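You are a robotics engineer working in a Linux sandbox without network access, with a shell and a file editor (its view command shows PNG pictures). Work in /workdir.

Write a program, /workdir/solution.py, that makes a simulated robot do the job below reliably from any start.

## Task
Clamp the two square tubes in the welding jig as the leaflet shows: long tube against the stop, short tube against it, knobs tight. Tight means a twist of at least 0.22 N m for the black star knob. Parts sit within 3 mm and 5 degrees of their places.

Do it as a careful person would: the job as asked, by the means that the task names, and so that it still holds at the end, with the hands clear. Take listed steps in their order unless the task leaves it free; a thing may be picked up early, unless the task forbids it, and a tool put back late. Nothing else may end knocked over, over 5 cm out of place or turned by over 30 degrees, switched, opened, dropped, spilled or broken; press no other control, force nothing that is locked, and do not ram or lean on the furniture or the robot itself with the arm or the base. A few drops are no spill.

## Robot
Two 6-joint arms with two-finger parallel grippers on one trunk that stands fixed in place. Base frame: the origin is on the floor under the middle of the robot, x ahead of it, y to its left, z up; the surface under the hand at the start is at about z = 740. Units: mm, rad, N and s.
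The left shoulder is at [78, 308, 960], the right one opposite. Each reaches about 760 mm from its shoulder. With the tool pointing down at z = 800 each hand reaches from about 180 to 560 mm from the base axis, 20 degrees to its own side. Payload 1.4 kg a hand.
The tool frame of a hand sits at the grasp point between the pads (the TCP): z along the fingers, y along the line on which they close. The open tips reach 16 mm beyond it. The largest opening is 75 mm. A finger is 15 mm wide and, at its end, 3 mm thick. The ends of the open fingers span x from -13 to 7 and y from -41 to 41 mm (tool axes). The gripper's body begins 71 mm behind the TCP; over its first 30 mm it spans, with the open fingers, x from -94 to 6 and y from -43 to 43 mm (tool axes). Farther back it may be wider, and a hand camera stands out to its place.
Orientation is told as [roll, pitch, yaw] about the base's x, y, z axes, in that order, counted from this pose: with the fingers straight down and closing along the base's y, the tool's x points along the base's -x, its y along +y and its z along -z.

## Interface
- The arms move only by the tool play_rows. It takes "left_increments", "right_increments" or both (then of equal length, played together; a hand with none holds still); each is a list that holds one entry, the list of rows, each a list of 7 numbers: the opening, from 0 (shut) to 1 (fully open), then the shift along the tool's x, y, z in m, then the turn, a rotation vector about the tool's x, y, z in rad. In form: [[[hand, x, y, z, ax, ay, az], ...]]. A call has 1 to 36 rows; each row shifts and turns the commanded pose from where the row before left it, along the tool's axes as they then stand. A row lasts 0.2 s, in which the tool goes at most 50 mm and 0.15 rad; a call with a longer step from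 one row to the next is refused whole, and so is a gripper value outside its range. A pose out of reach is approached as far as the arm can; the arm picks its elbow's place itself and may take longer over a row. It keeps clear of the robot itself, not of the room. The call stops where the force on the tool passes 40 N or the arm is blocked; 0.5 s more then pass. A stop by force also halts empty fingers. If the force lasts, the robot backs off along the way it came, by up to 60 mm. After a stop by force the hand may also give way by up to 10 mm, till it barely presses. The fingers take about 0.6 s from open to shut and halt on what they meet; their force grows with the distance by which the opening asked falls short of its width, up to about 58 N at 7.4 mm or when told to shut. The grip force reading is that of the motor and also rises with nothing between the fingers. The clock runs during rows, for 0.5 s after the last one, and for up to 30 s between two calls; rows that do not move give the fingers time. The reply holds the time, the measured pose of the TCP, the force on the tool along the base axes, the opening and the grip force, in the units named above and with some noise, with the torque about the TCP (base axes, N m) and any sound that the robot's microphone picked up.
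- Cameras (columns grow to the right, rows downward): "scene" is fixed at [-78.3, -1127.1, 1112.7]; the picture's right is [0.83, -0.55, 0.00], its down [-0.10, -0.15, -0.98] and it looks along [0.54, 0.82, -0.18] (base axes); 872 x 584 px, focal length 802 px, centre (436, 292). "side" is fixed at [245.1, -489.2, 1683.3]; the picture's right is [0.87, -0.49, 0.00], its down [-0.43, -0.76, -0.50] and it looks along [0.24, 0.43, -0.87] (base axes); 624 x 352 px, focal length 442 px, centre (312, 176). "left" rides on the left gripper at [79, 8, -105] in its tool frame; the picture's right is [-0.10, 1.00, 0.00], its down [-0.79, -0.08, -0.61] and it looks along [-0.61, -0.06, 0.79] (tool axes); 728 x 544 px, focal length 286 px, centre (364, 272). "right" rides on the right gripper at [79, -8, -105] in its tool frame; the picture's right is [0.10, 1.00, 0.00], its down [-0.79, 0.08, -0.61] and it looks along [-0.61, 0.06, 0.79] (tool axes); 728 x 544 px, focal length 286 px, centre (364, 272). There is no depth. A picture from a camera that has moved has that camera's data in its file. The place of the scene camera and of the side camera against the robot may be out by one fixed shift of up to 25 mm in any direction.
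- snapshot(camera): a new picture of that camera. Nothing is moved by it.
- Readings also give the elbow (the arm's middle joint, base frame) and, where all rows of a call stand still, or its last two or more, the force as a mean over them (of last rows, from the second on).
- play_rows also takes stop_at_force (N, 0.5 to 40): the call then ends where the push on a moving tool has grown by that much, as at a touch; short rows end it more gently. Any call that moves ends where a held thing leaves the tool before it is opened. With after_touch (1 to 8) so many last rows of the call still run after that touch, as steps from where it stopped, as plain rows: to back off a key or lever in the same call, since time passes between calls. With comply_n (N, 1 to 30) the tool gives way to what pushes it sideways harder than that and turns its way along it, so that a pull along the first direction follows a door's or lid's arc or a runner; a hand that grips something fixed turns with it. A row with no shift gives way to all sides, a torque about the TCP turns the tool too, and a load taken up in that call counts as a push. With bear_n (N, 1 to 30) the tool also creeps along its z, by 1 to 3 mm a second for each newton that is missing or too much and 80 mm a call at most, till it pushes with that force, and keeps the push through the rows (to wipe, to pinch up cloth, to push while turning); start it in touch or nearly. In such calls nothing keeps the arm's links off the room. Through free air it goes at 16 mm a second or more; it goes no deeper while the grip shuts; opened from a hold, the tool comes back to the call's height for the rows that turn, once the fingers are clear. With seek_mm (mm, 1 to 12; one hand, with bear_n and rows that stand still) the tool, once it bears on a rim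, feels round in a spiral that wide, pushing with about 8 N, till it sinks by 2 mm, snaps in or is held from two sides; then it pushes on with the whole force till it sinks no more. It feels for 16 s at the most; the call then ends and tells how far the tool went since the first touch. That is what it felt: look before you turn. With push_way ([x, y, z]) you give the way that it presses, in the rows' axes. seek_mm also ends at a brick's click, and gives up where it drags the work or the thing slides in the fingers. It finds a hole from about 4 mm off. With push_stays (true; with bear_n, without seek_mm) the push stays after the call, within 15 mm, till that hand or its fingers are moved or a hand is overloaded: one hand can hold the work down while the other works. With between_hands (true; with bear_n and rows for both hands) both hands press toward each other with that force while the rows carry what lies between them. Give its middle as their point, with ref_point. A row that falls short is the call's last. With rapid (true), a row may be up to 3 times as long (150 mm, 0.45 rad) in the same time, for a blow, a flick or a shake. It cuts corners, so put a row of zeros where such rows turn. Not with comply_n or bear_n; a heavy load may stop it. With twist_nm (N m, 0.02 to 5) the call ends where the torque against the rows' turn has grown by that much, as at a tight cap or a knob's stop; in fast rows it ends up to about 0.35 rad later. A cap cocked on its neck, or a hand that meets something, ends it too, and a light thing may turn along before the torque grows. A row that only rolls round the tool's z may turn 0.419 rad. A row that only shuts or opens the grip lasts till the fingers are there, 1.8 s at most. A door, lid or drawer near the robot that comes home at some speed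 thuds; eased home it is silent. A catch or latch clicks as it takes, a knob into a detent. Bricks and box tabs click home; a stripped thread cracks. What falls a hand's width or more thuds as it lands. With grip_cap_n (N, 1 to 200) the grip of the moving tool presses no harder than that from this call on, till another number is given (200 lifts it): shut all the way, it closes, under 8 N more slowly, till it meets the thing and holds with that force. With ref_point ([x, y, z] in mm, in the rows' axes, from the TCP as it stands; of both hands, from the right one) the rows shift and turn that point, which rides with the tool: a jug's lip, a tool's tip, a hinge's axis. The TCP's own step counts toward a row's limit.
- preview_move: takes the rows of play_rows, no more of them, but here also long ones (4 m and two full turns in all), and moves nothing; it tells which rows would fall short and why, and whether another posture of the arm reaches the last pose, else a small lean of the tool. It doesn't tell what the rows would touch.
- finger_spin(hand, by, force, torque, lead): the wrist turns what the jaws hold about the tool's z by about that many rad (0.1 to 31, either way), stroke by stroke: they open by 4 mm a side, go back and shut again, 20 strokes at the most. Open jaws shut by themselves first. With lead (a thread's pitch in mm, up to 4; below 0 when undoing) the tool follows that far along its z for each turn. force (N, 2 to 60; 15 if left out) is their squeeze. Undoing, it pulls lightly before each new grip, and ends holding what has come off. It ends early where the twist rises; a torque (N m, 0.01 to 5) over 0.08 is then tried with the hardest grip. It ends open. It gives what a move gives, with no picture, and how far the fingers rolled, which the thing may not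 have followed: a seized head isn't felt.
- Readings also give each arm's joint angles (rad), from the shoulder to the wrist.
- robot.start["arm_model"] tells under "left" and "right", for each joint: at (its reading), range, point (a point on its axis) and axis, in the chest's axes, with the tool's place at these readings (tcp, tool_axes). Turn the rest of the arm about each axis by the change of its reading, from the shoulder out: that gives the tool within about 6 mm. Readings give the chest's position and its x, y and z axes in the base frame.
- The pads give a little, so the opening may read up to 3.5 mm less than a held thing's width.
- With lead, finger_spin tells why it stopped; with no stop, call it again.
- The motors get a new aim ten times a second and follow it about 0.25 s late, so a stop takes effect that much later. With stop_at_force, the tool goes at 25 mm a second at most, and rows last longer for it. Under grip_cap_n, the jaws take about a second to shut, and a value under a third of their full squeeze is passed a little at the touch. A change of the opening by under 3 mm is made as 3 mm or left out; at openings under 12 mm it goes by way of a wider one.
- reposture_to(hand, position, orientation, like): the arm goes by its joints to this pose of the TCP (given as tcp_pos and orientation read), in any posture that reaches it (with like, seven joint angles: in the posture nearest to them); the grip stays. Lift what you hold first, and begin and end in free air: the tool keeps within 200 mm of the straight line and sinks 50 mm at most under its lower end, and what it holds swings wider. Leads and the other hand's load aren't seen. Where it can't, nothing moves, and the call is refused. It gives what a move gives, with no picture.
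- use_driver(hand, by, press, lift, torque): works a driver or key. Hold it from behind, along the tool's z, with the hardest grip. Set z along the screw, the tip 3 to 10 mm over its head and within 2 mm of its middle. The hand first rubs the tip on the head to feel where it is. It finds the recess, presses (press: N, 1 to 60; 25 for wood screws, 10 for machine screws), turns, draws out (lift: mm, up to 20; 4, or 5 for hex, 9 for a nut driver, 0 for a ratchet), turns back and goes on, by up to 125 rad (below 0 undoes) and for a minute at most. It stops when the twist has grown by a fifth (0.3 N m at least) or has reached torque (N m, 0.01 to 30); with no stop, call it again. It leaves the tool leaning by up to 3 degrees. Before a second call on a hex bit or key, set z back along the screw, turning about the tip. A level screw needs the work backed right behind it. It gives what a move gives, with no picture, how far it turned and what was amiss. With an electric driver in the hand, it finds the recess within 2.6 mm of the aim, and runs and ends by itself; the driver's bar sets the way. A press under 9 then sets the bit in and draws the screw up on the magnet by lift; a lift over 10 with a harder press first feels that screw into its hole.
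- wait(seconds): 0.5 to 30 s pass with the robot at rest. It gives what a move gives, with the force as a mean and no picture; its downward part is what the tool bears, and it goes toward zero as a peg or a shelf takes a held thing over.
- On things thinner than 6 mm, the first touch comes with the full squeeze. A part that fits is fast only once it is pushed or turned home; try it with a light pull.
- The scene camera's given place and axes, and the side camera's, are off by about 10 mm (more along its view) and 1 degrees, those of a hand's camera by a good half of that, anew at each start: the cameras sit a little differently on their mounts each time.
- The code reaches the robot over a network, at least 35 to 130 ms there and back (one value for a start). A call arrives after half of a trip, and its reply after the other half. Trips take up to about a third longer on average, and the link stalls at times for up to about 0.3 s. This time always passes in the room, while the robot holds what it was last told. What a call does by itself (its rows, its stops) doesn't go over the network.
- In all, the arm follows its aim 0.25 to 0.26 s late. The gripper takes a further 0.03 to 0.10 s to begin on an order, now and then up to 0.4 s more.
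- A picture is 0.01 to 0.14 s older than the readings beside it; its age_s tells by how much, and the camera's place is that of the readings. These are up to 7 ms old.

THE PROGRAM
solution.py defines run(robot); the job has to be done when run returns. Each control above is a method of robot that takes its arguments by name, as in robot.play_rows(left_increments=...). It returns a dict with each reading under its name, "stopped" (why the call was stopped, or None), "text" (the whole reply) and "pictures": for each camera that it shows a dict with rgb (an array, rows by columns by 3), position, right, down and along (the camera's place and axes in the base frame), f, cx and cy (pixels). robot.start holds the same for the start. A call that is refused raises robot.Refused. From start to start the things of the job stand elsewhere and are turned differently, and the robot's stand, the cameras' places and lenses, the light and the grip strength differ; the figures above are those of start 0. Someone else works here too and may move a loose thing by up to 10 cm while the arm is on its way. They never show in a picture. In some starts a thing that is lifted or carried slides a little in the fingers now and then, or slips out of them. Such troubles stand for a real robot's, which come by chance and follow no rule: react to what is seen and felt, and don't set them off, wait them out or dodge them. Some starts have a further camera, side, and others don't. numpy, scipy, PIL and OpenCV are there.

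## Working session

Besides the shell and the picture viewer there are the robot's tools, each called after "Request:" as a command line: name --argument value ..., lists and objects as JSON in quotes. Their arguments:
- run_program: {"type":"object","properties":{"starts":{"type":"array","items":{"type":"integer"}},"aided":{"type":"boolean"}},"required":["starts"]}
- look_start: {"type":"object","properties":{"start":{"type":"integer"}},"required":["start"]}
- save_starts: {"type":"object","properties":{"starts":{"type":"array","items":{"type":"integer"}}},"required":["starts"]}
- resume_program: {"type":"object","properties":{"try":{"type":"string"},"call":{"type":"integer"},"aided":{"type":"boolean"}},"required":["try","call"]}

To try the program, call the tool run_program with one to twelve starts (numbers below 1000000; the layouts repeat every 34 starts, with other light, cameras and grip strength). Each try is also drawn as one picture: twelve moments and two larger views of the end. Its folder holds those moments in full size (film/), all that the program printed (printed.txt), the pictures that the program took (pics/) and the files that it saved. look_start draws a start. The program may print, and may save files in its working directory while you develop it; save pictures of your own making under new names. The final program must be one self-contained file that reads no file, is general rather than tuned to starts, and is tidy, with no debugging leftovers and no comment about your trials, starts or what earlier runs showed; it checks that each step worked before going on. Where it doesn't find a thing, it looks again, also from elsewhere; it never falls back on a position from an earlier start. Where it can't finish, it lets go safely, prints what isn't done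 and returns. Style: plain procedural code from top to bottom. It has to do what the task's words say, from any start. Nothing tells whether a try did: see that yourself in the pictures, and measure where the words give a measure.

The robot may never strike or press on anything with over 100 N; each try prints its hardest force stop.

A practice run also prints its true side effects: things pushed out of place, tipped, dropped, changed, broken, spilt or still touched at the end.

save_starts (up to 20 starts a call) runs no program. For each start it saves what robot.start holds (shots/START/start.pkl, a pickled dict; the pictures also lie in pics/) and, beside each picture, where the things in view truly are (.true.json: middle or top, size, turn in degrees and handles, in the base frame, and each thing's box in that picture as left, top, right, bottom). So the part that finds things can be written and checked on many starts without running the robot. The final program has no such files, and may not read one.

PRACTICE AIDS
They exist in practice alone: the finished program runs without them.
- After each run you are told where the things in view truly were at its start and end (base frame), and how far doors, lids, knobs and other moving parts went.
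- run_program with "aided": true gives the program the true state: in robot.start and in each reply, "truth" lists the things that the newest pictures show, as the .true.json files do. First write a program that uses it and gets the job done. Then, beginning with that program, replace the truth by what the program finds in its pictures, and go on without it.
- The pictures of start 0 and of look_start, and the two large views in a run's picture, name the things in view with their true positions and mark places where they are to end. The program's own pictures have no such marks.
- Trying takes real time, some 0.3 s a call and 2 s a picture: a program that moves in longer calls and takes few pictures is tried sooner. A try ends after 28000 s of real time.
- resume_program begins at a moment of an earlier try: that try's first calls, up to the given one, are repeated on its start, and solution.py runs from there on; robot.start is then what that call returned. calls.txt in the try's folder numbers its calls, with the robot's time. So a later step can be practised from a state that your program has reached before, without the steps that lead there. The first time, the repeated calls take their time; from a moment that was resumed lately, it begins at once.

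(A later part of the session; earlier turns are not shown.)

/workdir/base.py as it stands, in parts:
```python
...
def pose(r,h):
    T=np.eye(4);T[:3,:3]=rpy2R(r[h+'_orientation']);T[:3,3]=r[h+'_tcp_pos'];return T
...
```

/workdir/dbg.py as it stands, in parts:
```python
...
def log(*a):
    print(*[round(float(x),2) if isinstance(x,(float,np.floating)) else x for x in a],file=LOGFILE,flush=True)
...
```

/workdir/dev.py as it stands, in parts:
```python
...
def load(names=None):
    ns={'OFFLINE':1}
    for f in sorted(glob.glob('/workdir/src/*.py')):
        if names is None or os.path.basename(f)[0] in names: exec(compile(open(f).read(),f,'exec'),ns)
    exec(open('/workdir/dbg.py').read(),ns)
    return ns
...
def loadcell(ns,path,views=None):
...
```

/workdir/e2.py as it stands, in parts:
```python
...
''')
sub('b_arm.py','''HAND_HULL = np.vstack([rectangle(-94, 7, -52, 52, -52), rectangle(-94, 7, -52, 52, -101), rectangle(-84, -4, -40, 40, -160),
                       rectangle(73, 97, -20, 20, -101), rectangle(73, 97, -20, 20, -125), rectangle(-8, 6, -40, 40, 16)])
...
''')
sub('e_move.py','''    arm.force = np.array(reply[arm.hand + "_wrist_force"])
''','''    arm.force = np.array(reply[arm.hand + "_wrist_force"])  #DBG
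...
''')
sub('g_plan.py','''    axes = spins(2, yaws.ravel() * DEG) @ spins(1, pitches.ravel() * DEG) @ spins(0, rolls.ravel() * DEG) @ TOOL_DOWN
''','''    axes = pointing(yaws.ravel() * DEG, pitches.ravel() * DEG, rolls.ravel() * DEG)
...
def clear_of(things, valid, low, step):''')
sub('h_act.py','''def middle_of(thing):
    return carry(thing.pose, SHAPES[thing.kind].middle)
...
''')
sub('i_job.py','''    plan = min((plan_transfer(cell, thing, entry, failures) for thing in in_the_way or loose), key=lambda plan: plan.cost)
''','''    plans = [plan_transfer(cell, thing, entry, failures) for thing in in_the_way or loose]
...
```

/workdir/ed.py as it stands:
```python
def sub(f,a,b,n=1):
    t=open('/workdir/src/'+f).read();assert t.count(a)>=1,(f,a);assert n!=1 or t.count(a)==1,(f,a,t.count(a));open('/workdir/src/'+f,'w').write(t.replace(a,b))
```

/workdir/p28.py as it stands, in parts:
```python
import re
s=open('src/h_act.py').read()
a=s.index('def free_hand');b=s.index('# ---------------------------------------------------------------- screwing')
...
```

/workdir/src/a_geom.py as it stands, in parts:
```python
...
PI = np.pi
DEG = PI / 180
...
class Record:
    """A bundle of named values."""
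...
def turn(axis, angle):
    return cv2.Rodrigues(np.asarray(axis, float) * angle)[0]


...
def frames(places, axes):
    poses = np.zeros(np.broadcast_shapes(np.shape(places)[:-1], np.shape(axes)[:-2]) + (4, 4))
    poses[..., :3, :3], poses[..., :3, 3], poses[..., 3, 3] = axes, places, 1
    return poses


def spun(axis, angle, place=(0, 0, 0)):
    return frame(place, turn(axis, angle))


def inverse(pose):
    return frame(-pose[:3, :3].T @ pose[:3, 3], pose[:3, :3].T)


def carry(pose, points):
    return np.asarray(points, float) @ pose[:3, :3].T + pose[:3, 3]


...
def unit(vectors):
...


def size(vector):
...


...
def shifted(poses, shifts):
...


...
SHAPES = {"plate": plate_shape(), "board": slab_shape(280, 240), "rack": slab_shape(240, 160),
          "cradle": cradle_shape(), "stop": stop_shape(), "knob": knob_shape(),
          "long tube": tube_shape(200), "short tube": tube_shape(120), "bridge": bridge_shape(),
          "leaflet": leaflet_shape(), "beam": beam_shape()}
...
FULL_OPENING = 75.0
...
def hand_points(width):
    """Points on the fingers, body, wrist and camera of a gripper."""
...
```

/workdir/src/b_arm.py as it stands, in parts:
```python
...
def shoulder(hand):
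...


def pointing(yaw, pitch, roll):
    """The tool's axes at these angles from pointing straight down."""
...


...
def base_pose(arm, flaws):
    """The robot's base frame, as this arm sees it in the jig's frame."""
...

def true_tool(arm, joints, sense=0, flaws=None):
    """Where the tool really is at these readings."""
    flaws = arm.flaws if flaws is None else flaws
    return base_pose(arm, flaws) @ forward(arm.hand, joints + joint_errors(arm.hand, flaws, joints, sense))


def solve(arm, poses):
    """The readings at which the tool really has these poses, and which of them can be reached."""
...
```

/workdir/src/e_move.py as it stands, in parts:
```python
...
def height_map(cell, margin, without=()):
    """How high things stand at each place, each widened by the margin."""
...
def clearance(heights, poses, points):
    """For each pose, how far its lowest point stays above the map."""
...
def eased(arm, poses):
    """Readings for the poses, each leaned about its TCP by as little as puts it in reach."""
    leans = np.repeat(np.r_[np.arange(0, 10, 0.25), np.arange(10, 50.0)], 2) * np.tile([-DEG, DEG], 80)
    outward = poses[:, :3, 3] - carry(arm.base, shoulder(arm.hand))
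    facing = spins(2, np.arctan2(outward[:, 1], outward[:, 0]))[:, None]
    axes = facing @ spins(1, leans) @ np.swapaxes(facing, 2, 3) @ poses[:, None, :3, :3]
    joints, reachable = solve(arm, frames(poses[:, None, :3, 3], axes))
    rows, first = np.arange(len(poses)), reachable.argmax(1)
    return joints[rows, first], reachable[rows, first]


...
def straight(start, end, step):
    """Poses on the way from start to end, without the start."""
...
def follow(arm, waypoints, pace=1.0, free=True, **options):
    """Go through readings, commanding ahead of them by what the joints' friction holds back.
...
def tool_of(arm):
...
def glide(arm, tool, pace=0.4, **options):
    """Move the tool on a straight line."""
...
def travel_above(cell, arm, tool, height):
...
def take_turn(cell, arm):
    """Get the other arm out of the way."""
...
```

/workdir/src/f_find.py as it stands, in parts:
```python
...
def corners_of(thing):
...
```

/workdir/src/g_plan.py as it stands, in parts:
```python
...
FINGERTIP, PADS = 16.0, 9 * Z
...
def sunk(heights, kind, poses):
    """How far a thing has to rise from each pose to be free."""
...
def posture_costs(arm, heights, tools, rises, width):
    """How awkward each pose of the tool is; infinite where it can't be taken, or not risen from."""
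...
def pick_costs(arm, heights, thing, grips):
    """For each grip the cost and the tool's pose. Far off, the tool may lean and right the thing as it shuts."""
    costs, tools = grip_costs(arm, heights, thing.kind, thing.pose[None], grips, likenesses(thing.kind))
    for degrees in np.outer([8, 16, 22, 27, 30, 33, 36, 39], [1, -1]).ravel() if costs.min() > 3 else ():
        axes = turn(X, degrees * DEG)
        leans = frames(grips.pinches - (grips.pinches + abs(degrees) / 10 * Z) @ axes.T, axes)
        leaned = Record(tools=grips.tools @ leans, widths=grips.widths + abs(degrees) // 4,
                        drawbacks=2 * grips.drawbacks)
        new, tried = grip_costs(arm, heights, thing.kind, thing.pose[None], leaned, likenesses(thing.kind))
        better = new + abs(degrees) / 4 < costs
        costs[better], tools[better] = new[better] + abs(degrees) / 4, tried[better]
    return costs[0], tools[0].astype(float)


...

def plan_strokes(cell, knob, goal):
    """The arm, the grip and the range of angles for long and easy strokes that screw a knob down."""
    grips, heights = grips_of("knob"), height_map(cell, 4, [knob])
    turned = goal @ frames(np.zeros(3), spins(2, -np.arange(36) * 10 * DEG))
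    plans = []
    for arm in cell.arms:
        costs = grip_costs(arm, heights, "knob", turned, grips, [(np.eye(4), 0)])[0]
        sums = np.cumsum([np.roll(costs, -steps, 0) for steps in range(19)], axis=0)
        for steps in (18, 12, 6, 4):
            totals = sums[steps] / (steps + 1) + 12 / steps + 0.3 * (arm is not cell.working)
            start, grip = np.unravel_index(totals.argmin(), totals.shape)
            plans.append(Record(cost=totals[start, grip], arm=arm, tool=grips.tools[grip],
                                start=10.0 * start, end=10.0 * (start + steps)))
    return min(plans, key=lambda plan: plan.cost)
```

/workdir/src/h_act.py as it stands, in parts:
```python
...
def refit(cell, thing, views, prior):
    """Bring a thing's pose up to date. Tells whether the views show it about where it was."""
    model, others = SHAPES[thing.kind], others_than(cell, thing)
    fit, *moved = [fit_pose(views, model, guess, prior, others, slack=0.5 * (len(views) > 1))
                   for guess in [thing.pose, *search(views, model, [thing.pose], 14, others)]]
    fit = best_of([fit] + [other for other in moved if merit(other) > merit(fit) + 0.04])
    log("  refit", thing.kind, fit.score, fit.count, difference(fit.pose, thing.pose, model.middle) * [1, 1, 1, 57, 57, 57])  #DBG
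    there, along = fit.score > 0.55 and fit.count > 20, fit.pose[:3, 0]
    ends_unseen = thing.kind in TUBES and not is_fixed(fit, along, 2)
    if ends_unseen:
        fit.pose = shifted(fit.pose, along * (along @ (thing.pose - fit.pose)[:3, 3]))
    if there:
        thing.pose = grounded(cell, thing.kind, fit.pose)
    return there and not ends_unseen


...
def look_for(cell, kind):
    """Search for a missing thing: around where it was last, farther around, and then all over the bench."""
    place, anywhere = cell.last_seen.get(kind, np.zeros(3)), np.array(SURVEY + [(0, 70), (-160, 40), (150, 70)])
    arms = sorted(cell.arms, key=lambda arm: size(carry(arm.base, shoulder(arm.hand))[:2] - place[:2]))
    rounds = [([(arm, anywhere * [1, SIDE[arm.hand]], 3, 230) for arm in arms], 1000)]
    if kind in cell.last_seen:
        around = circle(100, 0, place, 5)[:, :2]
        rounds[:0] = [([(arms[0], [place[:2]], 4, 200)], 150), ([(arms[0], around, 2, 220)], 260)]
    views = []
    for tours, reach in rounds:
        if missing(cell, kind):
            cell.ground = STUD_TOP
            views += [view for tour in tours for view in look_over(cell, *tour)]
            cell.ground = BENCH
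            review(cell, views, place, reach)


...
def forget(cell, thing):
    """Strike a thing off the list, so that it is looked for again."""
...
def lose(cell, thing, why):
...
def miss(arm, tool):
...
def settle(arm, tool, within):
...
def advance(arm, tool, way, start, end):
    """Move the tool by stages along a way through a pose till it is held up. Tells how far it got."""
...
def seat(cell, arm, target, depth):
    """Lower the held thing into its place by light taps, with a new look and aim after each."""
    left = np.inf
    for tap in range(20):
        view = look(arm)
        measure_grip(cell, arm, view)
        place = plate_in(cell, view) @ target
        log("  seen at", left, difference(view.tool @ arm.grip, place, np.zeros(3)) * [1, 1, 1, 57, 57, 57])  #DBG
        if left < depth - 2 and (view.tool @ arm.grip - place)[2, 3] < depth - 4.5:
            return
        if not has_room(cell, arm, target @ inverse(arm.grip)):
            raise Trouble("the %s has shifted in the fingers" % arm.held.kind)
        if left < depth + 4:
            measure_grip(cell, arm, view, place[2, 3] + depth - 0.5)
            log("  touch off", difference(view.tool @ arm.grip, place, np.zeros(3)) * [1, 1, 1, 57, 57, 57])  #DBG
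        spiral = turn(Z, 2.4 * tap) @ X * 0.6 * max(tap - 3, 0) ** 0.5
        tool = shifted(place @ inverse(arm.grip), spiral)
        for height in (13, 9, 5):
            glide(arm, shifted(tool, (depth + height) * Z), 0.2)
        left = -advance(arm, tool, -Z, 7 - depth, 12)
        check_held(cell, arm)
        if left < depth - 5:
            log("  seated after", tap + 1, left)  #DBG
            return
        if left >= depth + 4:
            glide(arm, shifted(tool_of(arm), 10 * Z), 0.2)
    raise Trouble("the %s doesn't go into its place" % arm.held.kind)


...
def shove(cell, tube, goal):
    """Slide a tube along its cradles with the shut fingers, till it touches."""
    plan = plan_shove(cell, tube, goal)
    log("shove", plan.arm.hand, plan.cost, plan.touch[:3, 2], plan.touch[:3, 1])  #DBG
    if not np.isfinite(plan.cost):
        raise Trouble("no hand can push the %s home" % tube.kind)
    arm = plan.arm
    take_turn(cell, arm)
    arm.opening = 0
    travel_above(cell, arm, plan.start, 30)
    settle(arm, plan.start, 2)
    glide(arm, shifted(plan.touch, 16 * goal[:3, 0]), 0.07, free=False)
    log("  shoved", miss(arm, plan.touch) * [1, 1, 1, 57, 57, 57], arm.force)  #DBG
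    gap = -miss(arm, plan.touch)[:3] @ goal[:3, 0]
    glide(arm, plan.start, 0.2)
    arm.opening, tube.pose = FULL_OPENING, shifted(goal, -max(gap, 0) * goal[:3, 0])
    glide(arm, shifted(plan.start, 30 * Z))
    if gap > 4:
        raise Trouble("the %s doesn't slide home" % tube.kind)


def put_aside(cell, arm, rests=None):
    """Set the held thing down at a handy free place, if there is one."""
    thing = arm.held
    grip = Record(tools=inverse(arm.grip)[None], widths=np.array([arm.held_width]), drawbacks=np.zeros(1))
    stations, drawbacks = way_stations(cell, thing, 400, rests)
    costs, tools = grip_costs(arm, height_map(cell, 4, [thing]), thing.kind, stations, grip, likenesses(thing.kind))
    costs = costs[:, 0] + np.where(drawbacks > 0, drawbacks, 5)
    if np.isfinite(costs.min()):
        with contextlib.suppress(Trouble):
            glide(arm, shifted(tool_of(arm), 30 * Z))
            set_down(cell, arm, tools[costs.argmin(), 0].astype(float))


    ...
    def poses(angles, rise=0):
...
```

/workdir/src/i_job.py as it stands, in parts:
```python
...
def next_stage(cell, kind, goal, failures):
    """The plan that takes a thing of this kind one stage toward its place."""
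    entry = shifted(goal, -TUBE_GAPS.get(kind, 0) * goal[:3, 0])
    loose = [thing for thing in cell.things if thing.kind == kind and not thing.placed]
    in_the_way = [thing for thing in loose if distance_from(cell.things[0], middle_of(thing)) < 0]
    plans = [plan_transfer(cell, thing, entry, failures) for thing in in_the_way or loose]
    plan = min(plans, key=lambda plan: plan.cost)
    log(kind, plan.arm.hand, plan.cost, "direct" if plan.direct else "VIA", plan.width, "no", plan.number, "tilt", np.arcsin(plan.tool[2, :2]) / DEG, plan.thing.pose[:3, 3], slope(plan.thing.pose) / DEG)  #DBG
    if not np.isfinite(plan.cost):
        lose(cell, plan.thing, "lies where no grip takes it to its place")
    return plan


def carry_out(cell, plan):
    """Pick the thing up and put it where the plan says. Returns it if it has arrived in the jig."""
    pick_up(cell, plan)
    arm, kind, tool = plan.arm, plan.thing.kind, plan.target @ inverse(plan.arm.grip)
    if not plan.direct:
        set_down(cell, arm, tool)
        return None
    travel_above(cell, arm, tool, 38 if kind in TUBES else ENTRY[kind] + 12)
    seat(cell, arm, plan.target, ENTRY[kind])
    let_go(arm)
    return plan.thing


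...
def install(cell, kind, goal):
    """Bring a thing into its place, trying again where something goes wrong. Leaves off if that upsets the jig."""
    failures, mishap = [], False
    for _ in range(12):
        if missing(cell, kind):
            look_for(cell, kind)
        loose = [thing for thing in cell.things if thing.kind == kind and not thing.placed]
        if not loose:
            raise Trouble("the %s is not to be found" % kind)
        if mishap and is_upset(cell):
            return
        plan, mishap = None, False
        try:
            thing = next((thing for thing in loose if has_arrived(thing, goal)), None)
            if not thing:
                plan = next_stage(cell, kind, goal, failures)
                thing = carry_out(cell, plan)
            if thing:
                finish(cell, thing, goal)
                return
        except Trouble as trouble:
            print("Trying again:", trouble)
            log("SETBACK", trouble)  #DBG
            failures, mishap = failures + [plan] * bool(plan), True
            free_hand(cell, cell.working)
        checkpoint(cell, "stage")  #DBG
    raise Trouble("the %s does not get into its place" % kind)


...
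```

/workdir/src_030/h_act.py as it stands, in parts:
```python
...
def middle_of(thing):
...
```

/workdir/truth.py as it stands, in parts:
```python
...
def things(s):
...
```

```bash
cd /workdir && cat > e3.py <<'EOF'
from ed import sub
sub('g_plan.py','np.outer([8, 16, 22, 27, 30, 33, 36, 39], [1, -1]).ravel() if costs.min() > 3','(8, -8, 16, -16, 22, -22) if costs.min() > 3')
sub('g_plan.py','''def plan_strokes(cell, knob, goal):''','''def plan_rake(cell, thing):
    """The arm, and its poses at the start and the end, to draw a far thing nearer with the shut fingers."""
    count, draw, middle = 30000, cell.random.uniform, middle_of(thing)
    arm = min(cell.arms, key=lambda arm: size(to_shoulder(arm, middle)))
    way, heights = unit(to_shoulder(arm, middle)), height_map(cell, 4, [thing])
    steps = sunk(heights, thing.kind, shifted(thing.pose, np.outer(np.arange(0, 66, 5), way)))
    stroke = 5 * np.cumprod(steps < steps[0] + 2).sum()
    axes = pointing(draw(-PI, PI, count), draw(-1.3, 1.3, count), draw(-1.3, 1.3, count))
    spots, dips = cell.random.choice(carry(thing.pose, SHAPES[thing.kind].core), count), draw(5, 14, count)
    tips = np.c_[spots[:, :2], corners_of(thing)[:, 2].max() - dips] - np.outer(draw(15, 45, count), way)
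    starts = frames(tips - FINGERTIP * axes[:, :, 2], axes)
    ends, rises = shifted(starts, stroke * way), np.full(count, 30)
    costs = (posture_costs(arm, height_map(cell, 4), starts, rises, 0) + posture_costs(arm, heights, ends, rises, 0)
             + np.linalg.norm(spots - middle, axis=1) / 20 - dips / 2)
    best, worthwhile = costs.argmin(), stroke > 15 and size(to_shoulder(arm, middle)) > 560
    return Record(arm=arm, cost=costs[best] if worthwhile else np.inf, start=starts[best], end=ends[best])


def plan_strokes(cell, knob, goal):''')
sub('b_arm.py','''def true_tool(''','''def to_shoulder(arm, place):
    """The level way from a place to the arm's shoulder."""
    return (carry(arm.base, shoulder(arm.hand)) - place) * [1, 1, 0]


def true_tool(''')
sub('e_move.py','''    outward = poses[:, :3, 3] - carry(arm.base, shoulder(arm.hand))
''','''    outward = -to_shoulder(arm, poses[:, :3, 3])
''')
sub('h_act.py','''key=lambda arm: size(carry(arm.base, shoulder(arm.hand))[:2] - place[:2]))''','''key=lambda arm: size(to_shoulder(arm, place)))''')
sub('h_act.py','''def put_aside(cell, arm, rests=None):''','''def rake(cell, thing):
    """Draw a thing that no grip can take toward the robot."""
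    plan = plan_rake(cell, thing)
    log("rake", plan.arm.hand, plan.cost, plan.start[:3, 2], plan.start[:3, 1], plan.start[:3, 3], plan.end[:3, 3])  #DBG
    if not np.isfinite(plan.cost):
        lose(cell, thing, "lies where no grip takes it to its place")
    arm = plan.arm
    take_turn(cell, arm)
    arm.opening = 0
    travel_above(cell, arm, plan.start, 30)
    settle(arm, plan.start, 2)
    log("  behind", miss(arm, plan.start) * [1, 1, 1, 57, 57, 57], arm.force)  #DBG
    glide(arm, plan.end, 0.1, free=False)
    log("  raked", miss(arm, plan.end) * [1, 1, 1, 57, 57, 57], arm.force)  #DBG
    glide(arm, shifted(plan.end, 30 * Z), 0.2)
    arm.opening, thing.pose = FULL_OPENING, shifted(thing.pose, 0.6 * (plan.end - plan.start)[:3, 3])
    forget(cell, thing)


def put_aside(cell, arm, rests=None):''')
sub('i_job.py','''    if not np.isfinite(plan.cost):
        lose(cell, plan.thing, "lies where no grip takes it to its place")
    return plan
''','''    return plan
''')
sub('i_job.py','''    """Pick the thing up and put it where the plan says. Returns it if it has arrived in the jig."""
    pick_up''','''    """Pick the thing up and put it where the plan says. Returns it if it has arrived in the jig."""
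    if not np.isfinite(plan.cost):
        rake(cell, plan.thing)
        return None
    pick_up''')
sub('h_act.py','''    left = np.inf
    for tap in range(20):''','''    left, lead = np.inf, np.zeros(3)
    for tap in range(20):''')
sub('h_act.py','''        spiral = turn(Z, 2.4 * tap) @ X * 0.6 * max(tap - 3, 0) ** 0.5
        tool = shifted(place @ inverse(arm.grip), spiral)
''','''            lead = np.clip(lead - 0.4 * (view.tool @ arm.grip - place)[:3, 3] * [1, 1, 0], -3.5, 3.5)
        spiral = turn(Z, 2.4 * tap) @ X * 0.6 * max(tap - 3, 0) ** 0.5
        tool = shifted(place @ inverse(arm.grip), lead + spiral)
''')
sub('h_act.py','''        left = -advance(arm, tool, -Z, 7 - depth, 12)
''','''        log("    over", lead, miss(arm, tool) * [1, 1, 1, 57, 57, 57])  #DBG
        left = -advance(arm, tool, -Z, 7 - depth, 12)
''')
sub('h_act.py','''    there, along = fit.score > 0.55 and fit.count > 20, fit.pose[:3, 0]
''','''    tilted = len(views) == 1 and size(fit.pose[2, :3] - thing.pose[2, :3]) > 5 * DEG
    there, along = fit.score > 0.55 and fit.count > 20 and not tilted, fit.pose[:3, 0]
''')
EOF
python3 e3.py && python3 lint.py && python3 build.py && cat x7.py && cat > t49.py <<'EOF'
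from dev import *
ns=load();globals().update(ns)
c=loadcell(ns,'runs/031_start102/state315.pkl')
print([t.kind for t in c.things])
for xy,yaw in (((176,-305),103),((209,-396),96),((224,-403),95),((240,-300),90),((260,-300),90),((250,-380),95),((280,-330),90)):
    t=Record(kind='long tube',pose=spun(Z,yaw*DEG,(*xy,-13.5)),halo=1.5,placed=False);c.things.append(t)
    t0=time.time();p=plan_rake(c,t)
    print(xy,size(to_shoulder(p.arm,middle_of(t))),p.cost,p.start[:3,2],p.start[:3,1],carry(inverse(t.pose)@p.start,16*Z),size((p.end-p.start)[:3,3]),time.time()-t0)
    c.things.remove(t)
EOF
python3 t49.py; grep -n checkpoint runs/031_start102/log.txt | head -12; grep -h "refit" runs/028*/log.txt runs/031*/log.txt | awk -F'[][]' '{split($2,a," "); if (a[4]^2+a[5]^2>16) print}' | head -30
```

```text
unused top ['run']
attrs never read {'gauge'}
2149 lines
def run(robot):
    for path,last in CASES:
        cell=restore(robot,path)
        if all(size(forward(a.hand,a.joints)[:3,3]-robot.start[a.hand+'_tcp_pos'])<3 for a in cell.arms):break
    else:raise Exception('no state')
    note(cell.working,robot.start)
    try:
        for _ in range(20):
            if len(steps_undone(cell))>10-last:
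                install(cell,*steps_undone(cell)[0]);checkpoint(cell,'step')
    except Trouble as t:print('TROUBLE',t)
    finally:dump(cell)
CASES=[('/workdir/runs/028_start33/state489.pkl',7),('/workdir/runs/028_start32/state304.pkl',10)]
['plate', 'leaflet', 'board', 'rack', 'bridge', 'cradle', 'cradle', 'cradle', 'cradle', 'stop', 'short tube', 'knob', 'knob']
(176, -305) 637.6389466855019 inf [-0.43  0.24 -0.87] [-0.63  0.61  0.48] [-88.81 -29.43   2.55] 19.999999999999996 0.29058146476745605
(209, -396) 682.174186792888 inf [-0.09  0.13 -0.99] [0.54 0.84 0.06] [ 67.02 -42.09   6.96] 70.0 0.09922122955322266
(224, -403) 698.2547872238877 inf [ 0.19 -0.83 -0.53] [-0.9  -0.36  0.24] [ 14.88 -17.32   1.11] 69.99999999999999 0.07833123207092285
(240, -300) 701.2478375932276 inf [ 0.05  0.95 -0.3 ] [ 0.69 -0.25 -0.68] [ 59.12 -17.16   7.24] 69.99999999999999 0.07815742492675781
(260, -300) 721.2226025623365 inf [ 0.97 -0.18 -0.19] [-0.13 -0.96  0.25] [-61.25 -25.31   3.82] 70.0 0.06844472885131836
(250, -380) 719.7009676567299 inf [ 0.82  0.13 -0.56] [-0.16  0.99 -0.01] [-24.54 -17.87   3.32] 70.0 0.07165074348449707
(280, -330) 743.2485310773718 inf [-0.68  0.69 -0.25] [-0.56 -0.26  0.79] [ 56.03 -44.71   6.28] 70.00000000000001 0.06133913993835449
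44:== checkpoint 105 ready t 172.8 90.5 views 51 MB 407 cpu 50.54
86:== checkpoint 147 step t 258.6 90.5 views 58 MB 407 cpu 53.92
129:== checkpoint 191 stage t 324.0 90.5 views 66 MB 407 cpu 57.34
150:== checkpoint 216 step t 359.1 90.5 views 72 MB 407 cpu 60.33
166:== checkpoint 236 step t 390.8 90.5 views 75 MB 407 cpu 61.52
182:== checkpoint 257 step t 423.0 90.5 views 78 MB 407 cpu 62.62
198:== checkpoint 280 step t 457.4 90.5 views 81 MB 407 cpu 64.45
203:== checkpoint 289 stage t 465.0 479.3 views 85 MB 407 cpu 68.93
224:== checkpoint 315 stage t 465.0 528.7 views 96 MB 407 cpu 84.51
242:== checkpoint 341 stage t 465.0 571.0 views 107 MB 407 cpu 92.46
257:== checkpoint 357 stage t 465.0 592.0 views 117 MB 407 cpu 97.3
272:== checkpoint 373 stage t 465.0 616.4 views 127 MB 407 cpu 101.9
  refit short tube 0.5 180 [ 1.48 -0.1  -0.31 -4.01  0.62  1.17]
  refit short tube 0.59 180 [ 0.34  1.11 -0.15  3.91 -0.96 -0.56]
  refit short tube 0.11 486 [ 0.17  1.28  2.07  4.52 -6.1   1.44]
  refit long tube 0.63 163 [ 0.76  1.6  -0.19  3.19 -7.46 -0.1 ]
```

```bash
cd /workdir && cat > t50.py <<'EOF'
from dev import *
ns=load();globals().update(ns)
cell=loadcell(ns,'runs/031_start102/state315.pkl')
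for xy,yaw in (((176,-305),103),((209,-396),96),((240,-300),90)):
    thing=Record(kind='long tube',pose=spun(Z,yaw*DEG,(*xy,-13.5)),halo=1.5,placed=False);cell.things.append(thing)
    count, draw, middle = 300000, cell.random.uniform, middle_of(thing)
    arm=cell.arms[1];way=unit(to_shoulder(arm,middle))
    ang=np.c_[draw(-PI, PI, count), draw(-1.3, 1.3, count), draw(-1.3, 1.3, count)]
    axes = pointing(*ang.T)
    spots, dips = cell.random.choice(carry(thing.pose, SHAPES[thing.kind].core), count), draw(0, 14, count)
    beh=draw(5, 45, count)
    tips = np.c_[spots[:, :2], corners_of(thing)[:, 2].max() - dips] - np.outer(beh, way)
    starts = frames(tips - FINGERTIP * axes[:, :, 2], axes)
    j,ok=solve(arm,starts)
    print(xy,'reach',ok.sum(),'min lean',np.arccos(-axes[ok,2,2]).min()/DEG)
    for m,w in ((4,12),(2,0)):
        g=clearance(height_map(cell,m),starts[ok],hand_points(w));k=np.nonzero(ok)[0][g>0.8]
        print('  margin',m,'free',len(k),'max dip',dips[k].max() if len(k) else 0)
        for i in k[np.argsort(-dips[k])[:4]]:print('     ',dips[i].round(1),beh[i].round(1),axes[i,:,2],axes[i,:,1],j[i],size(spots[i]-middle))
    cell.things.remove(thing)
EOF
python3 t50.py
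```

```text
(176, -305) reach 19775 min lean 32.359368859387736
  margin 4 free 12 max dip 1.7171310270328453
      1.7 42.1 [ 0.67 -0.32 -0.67] [ 0.67 -0.12  0.73] [ 0.04  1.41  0.64  0.4  -0.35 -1.76] 39.99999999999999
      1.1 42.9 [ 0.74  0.23 -0.63] [-0.67  0.16 -0.73] [0.05 1.34 0.8  0.21 0.19 1.34] 60.000000000000014
      1.0 41.1 [ 0.8   0.05 -0.59] [-0.59 -0.08 -0.8 ] [-0.06  1.45  0.67  0.18  0.1   1.66] 39.99999999999999
      0.9 43.9 [ 0.74 -0.43 -0.52] [0.65 0.26 0.71] [ 0.02  1.43  0.69  0.15 -0.45 -1.32] 0.0
  margin 2 free 214 max dip 11.560134060766963
      11.6 41.7 [ 0.66  0.27 -0.7 ] [-0.68 -0.19 -0.71] [0.04 1.41 0.68 0.39 0.25 1.72] 60.000000000000014
      9.2 41.4 [ 0.68 -0.43 -0.6 ] [ 0.63 -0.08  0.77] [ 0.15  1.38  0.77  0.28 -0.55 -1.81] 79.99999999999999
      8.2 42.6 [ 0.82  0.03 -0.57] [0.55 0.25 0.8 ] [-0.07  1.39  0.81  0.07  0.09 -1.3 ] 39.99999999999999
      7.5 44.7 [ 0.76  0.14 -0.63] [-0.62  0.44 -0.65] [0.07 1.42 0.64 0.29 0.09 1.03] 60.000000000000014
(209, -396) reach 5160 min lean 45.29436492856225
  margin 4 free 0 max dip 0
  margin 2 free 4 max dip 1.8633412795375686
      1.9 41.9 [ 0.83 -0.3  -0.47] [0.51 0.09 0.85] [-0.06  1.51  0.63  0.02 -0.25 -1.47] 80.0
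      1.4 31.8 [ 0.8  -0.36 -0.49] [ 0.49 -0.09  0.87] [-0.07  1.46  0.74  0.   -0.3  -1.65] 59.999999999999986
      0.4 40.7 [ 0.93 -0.   -0.36] [-0.36  0.17 -0.92] [-0.01  1.51  0.76 -0.24  0.01  1.38] 80.0
      0.2 32.0 [ 0.82 -0.31 -0.49] [0.55 0.17 0.82] [-0.08  1.47  0.68  0.04 -0.24 -1.38] 59.999999999999986
(240, -300) reach 377 min lean 59.26895670056273
  margin 4 free 0 max dip 0
  margin 2 free 0 max dip 0
```

```bash
cd /workdir && cat > e4.py <<'EOF'
from ed import sub
s=open('src/g_plan.py').read()
a=s.index('def plan_rake');b=s.index('def plan_strokes')
s=s[:a]+'''def plan_drag(cell, thing):
    """The arm, and its poses just above the start and the end, to draw a far thing nearer with the shut fingers."""
    count, draw, middle = 30000, cell.random.uniform, middle_of(thing)
    arm = min(cell.arms, key=lambda arm: size(to_shoulder(arm, middle)))
    way, heights = unit(to_shoulder(arm, middle)), height_map(cell, 4, [thing])
    steps = sunk(heights, thing.kind, shifted(thing.pose, np.outer(np.arange(0, 70, 5), way)))
    stroke = 5 * np.cumprod(steps < steps[0] + 2).sum()
    axes = pointing(draw(-PI, PI, count), draw(-1.3, 1.3, count), draw(-1.3, 1.3, count))
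    spots = cell.random.choice(carry(thing.pose, SHAPES[thing.kind].core), count)
    tips = np.c_[spots[:, :2], np.full(count, corners_of(thing)[:, 2].max() + 9)] - 4 * way
    starts, rises = frames(tips - FINGERTIP * axes[:, :, 2], axes), np.full(count, 45)
    costs = np.linalg.norm(spots - middle, axis=1) / 30 + sum(
        posture_costs(arm, heights, shifted(starts, shift - 15 * Z), rises, 0) for shift in (0, stroke * way))
    best, worthwhile = costs.argmin(), stroke > 15 and size(to_shoulder(arm, middle)) > 560
    return Record(arm=arm, cost=costs[best] if worthwhile else np.inf, start=starts[best],
                  end=shifted(starts[best], stroke * way))


'''+s[b:]
open('src/g_plan.py','w').write(s)
s=open('src/h_act.py').read()
a=s.index('def rake');b=s.index('def put_aside')
s=s[:a]+'''def drag(cell, thing):
    """Press on a thing that no grip can take, and draw it toward the robot."""
    plan = plan_drag(cell, thing)
    log("drag", plan.arm.hand, plan.cost, plan.start[:3, 2], plan.start[:3, 1], plan.start[:3, 3], plan.end[:3, 3])  #DBG
    if not np.isfinite(plan.cost):
        lose(cell, thing, "lies where no grip takes it to its place")
    arm = plan.arm
    take_turn(cell, arm)
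    arm.opening = 0
    travel_above(cell, arm, plan.start, 30)
    settle(arm, plan.start, 2)
    start, end = shifted(np.array([plan.start, plan.end]), -20 * Z)
    glide(arm, start, 0.07, free=False)
    log("  pressed", miss(arm, start) * [1, 1, 1, 57, 57, 57], arm.force)  #DBG
    follow(arm, eased(arm, straight(start, end, 10))[0], 0.1, free=False)
    log("  dragged", miss(arm, end) * [1, 1, 1, 57, 57, 57], arm.force)  #DBG
    glide(arm, shifted(tool_of(arm), 40 * Z), 0.2)
    arm.opening, thing.pose = FULL_OPENING, shifted(thing.pose, 0.6 * (end - start)[:3, 3])
    forget(cell, thing)


'''+s[b:]
open('src/h_act.py','w').write(s)
sub('i_job.py','rake(cell, plan.thing)','drag(cell, plan.thing)')
EOF
python3 e4.py && python3 lint.py && sed -i 's/plan_rake/plan_drag/' t49.py && python3 t49.py
```

```text
unused top ['run']
attrs never read {'gauge'}
['plate', 'leaflet', 'board', 'rack', 'bridge', 'cradle', 'cradle', 'cradle', 'cradle', 'stop', 'short tube', 'knob', 'knob']
(176, -305) 637.6389466855019 4.069797284830528 [ 0.68 -0.34 -0.65] [0.68 0.63 0.38] [-1.15 -3.83 21.5 ] 19.999999999999996 0.14216303825378418
(209, -396) 682.174186792888 8.247340228271534 [ 0.74 -0.37 -0.56] [0.66 0.24 0.71] [18.82 -3.82 21.5 ] 70.0 0.11356639862060547
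(224, -403) 698.2547872238877 11.05588170968923 [ 0.76 -0.3  -0.58] [0.64 0.14 0.76] [78.87 -3.84 21.5 ] 69.99999999999999 0.09332537651062012
(240, -300) 701.2478375932276 inf [ 0.91  0.32 -0.26] [-0.09 -0.46 -0.88] [-40.2   -3.99  21.5 ] 70.00000000000001 0.10750079154968262
(260, -300) 721.2226025623365 inf [-0.9   0.1  -0.41] [-0.05 -0.99 -0.13] [-40.2  -4.   21.5] 70.0 0.07904410362243652
(250, -380) 719.7009676567299 inf [-0.11  0.91 -0.4 ] [-0.99 -0.13 -0.03] [39.02 -3.88 21.5 ] 70.0 0.08362960815429688
(280, -330) 743.2485310773718 inf [ 0.19 -0.97 -0.17] [0.85 0.07 0.53] [-0.35 -3.98 21.5 ] 70.00000000000001 0.0675802230834961
```

```bash
cd /workdir && python3 - <<'EOF'
from ed import sub
sub('g_plan.py','shift - 15 * Z','shift - 10 * Z')
EOF
python3 t49.py; sed -i "s#^CASES=.*#CASES=[('/workdir/runs/031_start102/state289.pkl',6),('/workdir/runs/031_start102/state341.pkl',6),('/workdir/runs/031_start108/state%d.pkl'%int(sorted(int(p.split('state')[1][:-4]) for p in __import__('glob').glob('/workdir/runs/031_start108/state*.pkl'))[0]),5)]#" x7.py && python3 build.py x7.py; grep checkpoint runs/031_start108/log.txt | head -8;  grep checkpoint runs/031_start106/log.txt | tail -4
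```

```text
['plate', 'leaflet', 'board', 'rack', 'bridge', 'cradle', 'cradle', 'cradle', 'cradle', 'stop', 'short tube', 'knob', 'knob']
(176, -305) 637.6389466855019 3.7767480014979693 [ 0.68 -0.34 -0.65] [0.68 0.63 0.38] [-1.15 -3.83 21.5 ] 19.999999999999996 0.12103819847106934
(209, -396) 682.174186792888 7.001124513127026 [ 0.87  0.1  -0.48] [-0.46  0.52 -0.72] [-1.18 -3.82 21.5 ] 70.0 0.11621236801147461
(224, -403) 698.2547872238877 9.865924610840077 [ 0.83  0.09 -0.55] [-0.53  0.42 -0.73] [58.87 -3.84 21.5 ] 69.99999999999999 0.09480667114257812
(240, -300) 701.2478375932276 inf [ 0.91  0.32 -0.26] [-0.09 -0.46 -0.88] [-40.2   -3.99  21.5 ] 70.00000000000001 0.09347200393676758
(260, -300) 721.2226025623365 inf [-0.9   0.1  -0.41] [-0.05 -0.99 -0.13] [-40.2  -4.   21.5] 70.0 0.0762948989868164
(250, -380) 719.7009676567299 inf [-0.11  0.91 -0.4 ] [-0.99 -0.13 -0.03] [39.02 -3.88 21.5 ] 70.0 0.07940888404846191
(280, -330) 743.2485310773718 inf [ 0.19 -0.97 -0.17] [0.85 0.07 0.53] [-0.35 -3.98 21.5 ] 70.00000000000001 0.06742191314697266
2165 lines
== checkpoint 105 ready t 158.4 85.6 views 51 MB 404 cpu 49.13
== checkpoint 189 step t 298.8 85.6 views 66 MB 404 cpu 57.31
== checkpoint 255 step t 386.7 85.6 views 78 MB 404 cpu 62.94
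== checkpoint 295 step t 444.4 85.6 views 85 MB 404 cpu 67.07
== checkpoint 315 step t 480.8 85.6 views 88 MB 404 cpu 68.51
== checkpoint 330 stage t 518.3 85.6 views 90 MB 404 cpu 80.77
== checkpoint 363 stage t 574.2 85.6 views 96 MB 404 cpu 84.16
== checkpoint 391 step t 612.1 85.6 views 105 MB 404 cpu 87.32
== checkpoint 366 step t 424.1 581.8 views 99 MB 407 cpu 69.86
== checkpoint 473 step t 881.6 587.6 views 103 MB 407 cpu 73.23
== checkpoint 592 stage t 885.8 1050.5 views 125 MB 407 cpu 85.4
== checkpoint 698 step t 1348.5 1083.2 views 129 MB 407 cpu 88.33
```

```bash
cd /workdir && cat > t50.py <<'EOF'
from dev import *
ns=load();globals().update(ns)
cell=loadcell(ns,'runs/031_start102/state315.pkl')
for xy,yaw in (((240,-320),90),((260,-380),90)):
    thing=Record(kind='long tube',pose=spun(Z,yaw*DEG,(*xy,-13.5)),halo=1.5,placed=False)
    count, draw, middle = 300000, cell.random.uniform, middle_of(thing)
    arm=cell.arms[1];way=unit(to_shoulder(arm,middle))
    ang=np.c_[draw(-PI, PI, count), draw(-1.3, 1.3, count), draw(-1.3, 1.3, count)]
    axes = pointing(*ang.T)
    spots = cell.random.choice(carry(thing.pose, SHAPES[thing.kind].core), count)
    tips = np.c_[spots[:, :2], np.full(count,corners_of(thing)[:, 2].max() - 1)] - 4* way
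    starts = frames(tips - FINGERTIP * axes[:, :, 2], axes)
    j,ok=solve(arm,starts);lean=np.arccos(-axes[:,2,2])/DEG
    print(xy,size(to_shoulder(arm,middle)),'reach',ok.sum(),'lean',lean[ok].min(),lean[ok].max())
    g=np.full(count,-99.);g[ok]=clearance(height_map(cell,4),starts[ok],hand_points(12))
    for i in np.argsort(-g)[:4]:print('     ',g[i].round(1),lean[i].round(1),axes[i,:,2],axes[i,:,1],j[i],size(spots[i]-middle))
print(cell.arms[1].flaws[:3],cell.arms[1].flaws[3:15]/DEG,carry(arm.base,shoulder('right')),carry(base_pose(arm,arm.flaws),shoulder('right')))
EOF
python3 t50.py
```

```text
(240, -320) 702.550410233095 reach 3786 lean 56.763336797306216 85.6638336372428
      15.9 60.0 [ 0.84  0.22 -0.5 ] [-0.5  -0.06 -0.86] [-0.04  1.52  0.6   0.08  0.26  1.63] 20.0
      15.6 61.1 [ 0.84  0.23 -0.48] [-0.49 -0.02 -0.87] [-0.01  1.51  0.64  0.04  0.25  1.57] 40.0
      15.2 62.5 [ 0.81 -0.35 -0.46] [ 0.49 -0.02  0.87] [-0.    1.52  0.62  0.03 -0.36 -1.62] 20.0
      15.0 62.4 [ 0.85 -0.25 -0.46] [0.5  0.09 0.86] [-0.07  1.52  0.62  0.01 -0.19 -1.47] 0.0Traceback (most recent call last):
  File "/workdir/t50.py", line 14, in <module>
    print(xy,size(to_shoulder(arm,middle)),'reach',ok.sum(),'lean',lean[ok].min(),lean[ok].max())
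                                                                   ~~~~~~~~~~~~^^
    return umr_minimum(a, axis, None, out, keepdims, initial, where)
ValueError: zero-size array to reduction operation minimum which has no identity
```

Request:
resume_program --try "031_start102" --call 289

```text
start 102: the program ran to its end; ended at 1005 s after 265 calls; force stops 0; side effects: none; picture: runs/032_start102/film.png
truly, at the start (base frame, mm): fixture plate middle [540.0, -20.0, 781.0], turned -90.0 degrees; blue tube cradle middle [446.0, 432.0, 760.0], turned 145.0 degrees; blue tube cradle middle [440.0, 200.0, 762.0], turned -90.0 degrees; blue tube cradle middle [520.0, 280.0, 762.0], turned -90.0 degrees; blue tube cradle middle [520.0, 200.0, 762.0], turned -90.0 degrees; orange end stop middle [754.0, 242.0, 765.0], turned -154.0 degrees; long square tube middle [714.0, -324.0, 752.0], turned 103.0 degrees; short square tube middle [559.0, -319.0, 770.0], turned -93.0 degrees; red clamp bridge middle [505.0, -282.0, 778.0], turned 81.0 degrees; black star knob middle [385.0, -284.0, 772.0], turned -124.0 degrees; black star knob middle [521.0, -415.0, 772.0], turned 81.0 degrees; tube board middle [514.0, -316.0, 749.0], turned -93.0 degrees; locator rack middle [520.0, 240.0, 749.0], turned -90.0 degrees
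truly, at the end (base frame, mm): fixture plate middle [540.0, -20.0, 781.0], turned -90.0 degrees; blue tube cradle middle [590.0, 30.0, 770.0], turned 90.0 degrees; blue tube cradle middle [490.0, -20.0, 770.0], turned 0.0 degrees; blue tube cradle middle [540.0, -20.0, 770.0], turned 180.0 degrees; blue tube cradle middle [590.0, -70.0, 770.0], turned -90.0 degrees; orange end stop middle [590.0, 80.0, 775.0], turned 160.0 degrees; long square tube middle [735.0, -412.0, 752.0], turned 105.0 degrees; short square tube middle [559.0, -319.0, 770.0], turned -93.0 degrees; red clamp bridge middle [505.0, -282.0, 778.0], turned 81.0 degrees; black star knob middle [385.0, -284.0, 772.0], turned -124.0 degrees; black star knob middle [521.0, -415.0, 772.0], turned 81.0 degrees; tube board middle [514.0, -316.0, 749.0], turned -93.0 degrees; leaflet middle [898.0, -17.0, 873.0], turned -86.0 degrees; locator rack middle [519.0, 240.0, 749.0], turned -90.0 degrees
TROUBLE the long tube does not get into its place
```

```bash
cd /workdir && grep -v "plate\|in place\|cand" runs/032_start102/log.txt | cut -c1-200 | head -70
```

```text
  refit board 0.96 372 [ 0.35 -0.23 -0.11 -0.06  0.11 -0.04]
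  refit rack 0.96 345 [-0.55  0.04  0.02 -0.1  -0.05  0.03]
  refit bridge 0.91 1075 [-0.29  0.16 -0.75  0.02  0.51  0.  ]
  refit short tube 0.91 463 [ 0.76  0.15 -3.31  0.23  0.4   0.03]
  refit knob 0.72 582 [-0.3  -0.16 -2.09 -0.45  0.82  1.03]
  refit knob 0.76 596 [-0.72  0.26 -0.23  0.48 -0.59  0.92]
long tube left inf direct 25 no 0 tilt [0. 0.] [ 207.28 -396.13  -12.94] 1.56
drag right 6.19 [ 0.85  0.08 -0.52] [-0.43  0.69 -0.59] [ 193.28 -378.66   17.51] [ 139.32 -368.     17.51]
  pressed [ 3.8  -1.26 11.95  0.01 -1.2  -0.14] [-1.9  0.7  1.1]
  dragged [ 0.49  0.38 -0.92 -0.09 -0.25  0.04] [ 0.9  0.2 -0.5]
== checkpoint 405 stage t 659.3 674.3 views 54 MB 404 cpu 17.52
long tube left inf direct 25 no 0 tilt [0. 0.] [ 208.91 -395.37  -13.09] 1.17
drag right 7.19 [ 0.81  0.08 -0.59] [-0.5   0.63 -0.6 ] [ 195.6  -377.85   18.22] [ 136.72 -366.32   18.22]
  pressed [ 5.27 -0.8  11.28 -0.07 -1.43  0.12] [-1.3 -0.5  1. ]
  dragged [ 1.55 -0.71 -0.84 -0.05 -0.21 -0.04] [ 1.3 -0.9  0.1]
== checkpoint 418 stage t 659.3 703.9 views 58 MB 404 cpu 19.84
long tube left inf direct 25 no 0 tilt [0. 0.] [ 209.32 -395.98  -13.04] 1.55
drag right 6.53 [ 0.84  0.12 -0.52] [-0.48  0.59 -0.65] [ 199.74 -398.6    17.3 ] [ 145.78 -387.99   17.3 ]
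  pressed [ 4.69 -0.37 11.54  0.06 -1.27  0.1 ] [-0.1  0.5  1.1]
  dragged [ 0.21 -0.61 -0.53 -0.14 -0.29  0.36] [ 0.3 -0.5 -0.7]
== checkpoint 431 stage t 659.3 735.1 views 62 MB 404 cpu 22.19
long tube left inf direct 25 no 0 tilt [0. 0.] [ 206.33 -395.25  -12.94] 1.74
drag right 6.02 [ 0.88  0.04 -0.48] [-0.35  0.73 -0.59] [ 196.24 -396.63   16.81] [ 142.27 -386.03   16.81]
  pressed [ 4.57 -0.7  11.85 -0.17 -1.38  0.06] [-2.5  0.4  1. ]
  dragged [-0.58  0.19 -0.51 -0.11 -0.28  0.11] [ 1.2 -0.2  0. ]
== checkpoint 444 stage t 659.3 762.2 views 66 MB 404 cpu 24.57
long tube left inf direct 25 no 0 tilt [0. 0.] [ 205.83 -395.44  -13.  ] 1.68
drag right 6.38 [ 0.81  0.23 -0.54] [-0.54  0.64 -0.54] [ 187.93 -360.87   17.6 ] [ 133.96 -350.25   17.6 ]
  pressed [ 6.21 -0.11 12.12  0.05 -1.67  0.08] [-0.1 -0.3  1.5]
  dragged [-0.1  -0.52 -1.19 -0.01  0.2   0.23] [-0.4 -0.1 -0.1]
== checkpoint 458 stage t 659.3 791.8 views 70 MB 404 cpu 26.96
long tube left inf direct 25 no 0 tilt [0. 0.] [ 204.2  -394.24  -13.07] 1.62
drag right 6.15 [ 0.83  0.08 -0.56] [-0.48  0.63 -0.61] [ 190.29 -376.87   17.76] [ 141.22 -367.27   17.76]
  pressed [ 5.95 -0.99 11.74 -0.23 -1.73 -0.12] [-0.2 -0.3  0.6]
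  dragged [-0.6   0.18 -2.69 -0.16  0.26  0.31] [ 0.2  0.  -0.6]
== checkpoint 472 stage t 659.3 822.0 views 74 MB 404 cpu 29.44
long tube left inf direct 25 no 0 tilt [0. 0.] [ 204.22 -394.48  -13.09] 1.63
drag right 5.69 [ 0.85  0.14 -0.51] [-0.38  0.83 -0.41] [ 194.59 -397.46   17.04] [ 145.53 -387.84   17.04]
  pressed [ 5.08 -0.9  12.27 -0.19 -1.44 -0.15] [-1.  -0.1  2. ]
  dragged [-0.45  1.13 -1.32 -0.14  0.11  0.09] [ 0.2 -0.7  0.2]
== checkpoint 488 stage t 659.3 849.9 views 78 MB 404 cpu 32.03
long tube left inf direct 25 no 0 tilt [0. 0.] [ 204.37 -395.1   -12.89] 1.6
drag right 5.49 [ 0.84  0.14 -0.52] [-0.45  0.71 -0.55] [ 194.78 -398.05   17.53] [ 145.73 -388.39   17.53]
  pressed [ 5.3  -1.15 11.73 -0.32 -1.61  0.14] [0.  0.1 0.8]
  dragged [-0.66 -0.07 -2.9  -0.07  0.02  0.2 ] [ 0.  -0.6 -0.8]
== checkpoint 502 stage t 659.3 880.9 views 82 MB 404 cpu 34.68
long tube left inf direct 25 no 0 tilt [0. 0.] [ 202.87 -394.49  -12.98] 1.43
drag right 6.08 [ 0.78  0.27 -0.57] [-0.59  0.63 -0.51] [ 184.85 -360.77   18.08] [ 135.78 -351.14   18.08]
  pressed [ 5.69 -0.96 12.03 -0.32 -1.7  -0.02] [-0.4 -0.4  0.9]
  dragged [ 0.38  0.07 -0.93  0.04 -0.04  0.19] [ 1.5 -0.6  0. ]
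== checkpoint 515 stage t 659.3 912.9 views 86 MB 404 cpu 37.31
long tube left inf direct 25 no 0 tilt [0. 0.] [ 201.44 -393.35  -13.14] 1.32
drag right 6.21 [ 0.81  0.17 -0.56] [-0.55  0.55 -0.63] [ 187.51 -377.43   17.74] [ 143.35 -368.82   17.74]
  pressed [ 5.8  -0.62 12.06 -0.34 -1.53  0.1 ] [-0.3 -0.5  0.9]
  dragged [ 1.82 -0.93 -0.37 -0.05 -0.28 -0.02] [ 0.2 -0.4 -0.9]
== checkpoint 528 stage t 659.3 942.5 views 90 MB 404 cpu 39.97
long tube left inf direct 25 no 0 tilt [0. 0.] [ 199.86 -394.18  -13.16] 1.37
drag right 6.15 [ 0.81  0.28 -0.51] [-0.58  0.53 -0.62] [ 190.81 -399.48   16.88] [ 146.65 -390.79   16.88]
  pressed [ 4.26 -1.04 12.18 -0.14 -1.38  0.19] [0.5 0.4 1. ]
  dragged [ 1.32  0.67 -0.76 -0.2  -0.23  0.17] [ 1.1  0.2 -0.1]
== checkpoint 541 stage t 659.3 975.0 views 94 MB 404 cpu 42.53
long tube left inf direct 25 no 0 tilt [0. 0.] [ 198.03 -393.78  -13.06] 1.36
drag right 6.01 [ 0.78  0.3  -0.56] [-0.61  0.56 -0.56] [ 184.53 -379.91   17.8 ] [ 140.37 -371.23   17.8 ]
  pressed [ 5.08 -2.11 11.78 -0.1  -1.41 -0.12] [-4.9  0.9  2.9]
  dragged [-0.5   0.12 -2.65 -0.13 -0.03  0.04] [ 1.3 -1.1 -0.5]
== checkpoint 554 stage t 659.3 1005.4 views 98 MB 404 cpu 45.21
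```

```bash
cd /workdir && python3 - <<'EOF'
from ed import sub
sub('h_act.py','plan.end]), -20 * Z)','plan.end]), -60 * Z)')
EOF
sed -i "s/for _ in range(12):/for _ in range(3 if 'CASES' in globals() else 12):/" src/i_job.py; python3 build.py x7.py; sed -i "s/for _ in range(3 if 'CASES' in globals() else 12):/for _ in range(12):/" src/i_job.py
```

```text
2165 lines
```

Request:
resume_program --try "031_start102" --call 289

```text
start 102: the program ran to its end; ended at 757 s after 154 calls; force stops 0; side effects: none; picture: runs/033_start102/film.png
truly, at the start (base frame, mm): fixture plate middle [540.0, -20.0, 781.0], turned -90.0 degrees; blue tube cradle middle [446.0, 432.0, 760.0], turned 145.0 degrees; blue tube cradle middle [440.0, 200.0, 762.0], turned -90.0 degrees; blue tube cradle middle [520.0, 280.0, 762.0], turned -90.0 degrees; blue tube cradle middle [520.0, 200.0, 762.0], turned -90.0 degrees; orange end stop middle [754.0, 242.0, 765.0], turned -154.0 degrees; long square tube middle [714.0, -324.0, 752.0], turned 103.0 degrees; short square tube middle [559.0, -319.0, 770.0], turned -93.0 degrees; red clamp bridge middle [505.0, -282.0, 778.0], turned 81.0 degrees; black star knob middle [385.0, -284.0, 772.0], turned -124.0 degrees; black star knob middle [521.0, -415.0, 772.0], turned 81.0 degrees; tube board middle [514.0, -316.0, 749.0], turned -93.0 degrees; locator rack middle [520.0, 240.0, 749.0], turned -90.0 degrees
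truly, at the end (base frame, mm): fixture plate middle [540.0, -20.0, 781.0], turned -90.0 degrees; blue tube cradle middle [590.0, 30.0, 770.0], turned 90.0 degrees; blue tube cradle middle [490.0, -20.0, 770.0], turned 0.0 degrees; blue tube cradle middle [540.0, -20.0, 770.0], turned 180.0 degrees; blue tube cradle middle [590.0, -70.0, 770.0], turned -90.0 degrees; orange end stop middle [590.0, 80.0, 775.0], turned 160.0 degrees; long square tube middle [408.0, -37.0, 752.0], turned -85.0 degrees; short square tube middle [555.0, -315.0, 770.0], turned -95.0 degrees; red clamp bridge middle [501.0, -282.0, 778.0], turned 81.0 degrees; black star knob middle [381.0, -284.0, 772.0], turned -125.0 degrees; black star knob middle [513.0, -417.0, 772.0], turned 85.0 degrees; tube board middle [509.0, -317.0, 749.0], turned -94.0 degrees; locator rack middle [519.0, 240.0, 749.0], turned -90.0 degrees
TROUBLE the long tube does not get into its place
```

```bash
cd /workdir && grep -v "plate\|in place\|cand\|refit" runs/033_start102/log.txt | cut -c1-200 | head -70
```

```text
long tube left inf direct 25 no 0 tilt [0. 0.] [ 207.4  -396.03  -12.96] 1.67
drag right 6.2 [ 0.85  0.08 -0.52] [-0.43  0.69 -0.59] [ 193.4  -378.56   17.48] [ 139.44 -367.91   17.48]
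  pressed [22.48 -2.2  46.88 -1.46 -7.14  0.62] [-1.5  0.4  5.1]
  dragged [26.61 -5.73 47.34 -1.89 -8.44  0.38] [ 2.1 -0.5  3.4]
== checkpoint 404 stage t 657.8 675.2 views 54 MB 405 cpu 16.32
long tube left inf direct 25 no 0 tilt [0. 0.] [ 170.77 -396.86  -13.37] 0.56
drag right 5.06 [ 0.67  0.16 -0.72] [-0.22  0.97  0.01] [ 129.55 -328.05   19.83] [  61.05 -313.66   19.83]
  pressed [26.05  0.07 41.18 -0.23 -7.05  0.99] [-2.7 -0.2  6.5]
  dragged [ 41.54  -3.31  50.69  -1.16 -10.49   0.53] [0.8 0.  6.3]
== checkpoint 418 stage t 657.8 709.2 views 58 MB 405 cpu 18.57
long tube right 17.28 VIA 25 no 2 tilt [-35.89  18.87] [ 165.89 -399.19  -13.06] 1.24
  at grip [-0.03 -0.76  1.56  0.   -0.46 -0.18] [-0.3 -0.1  0. ] slant 22.0
  closed [ 9.63  3.48  5.78  0.31 -2.26 -0.12] 24.4 [ 1.1 -0.3  1.5] 58.1
  in hand None 0.76 126 [-2.75 -0.21 10.53  0.01  1.95 -0.07] width 24.4
    stage -3.0 [-4.15 -3.27  2.55 -1.1   0.51  0.11] [-0.6  0.2 -2. ]
    stage 2.0 [-2.38 -1.72  1.55 -0.66  0.17  0.33] [-0.4  0.2 -1.2]
    stage 7.0 [-1.31 -0.23 -1.21  0.22 -0.21  0.28] [ 0.2  0.3 -1.1]
== checkpoint 443 stage t 657.8 757.3 views 64 MB 405 cpu 24.8
```

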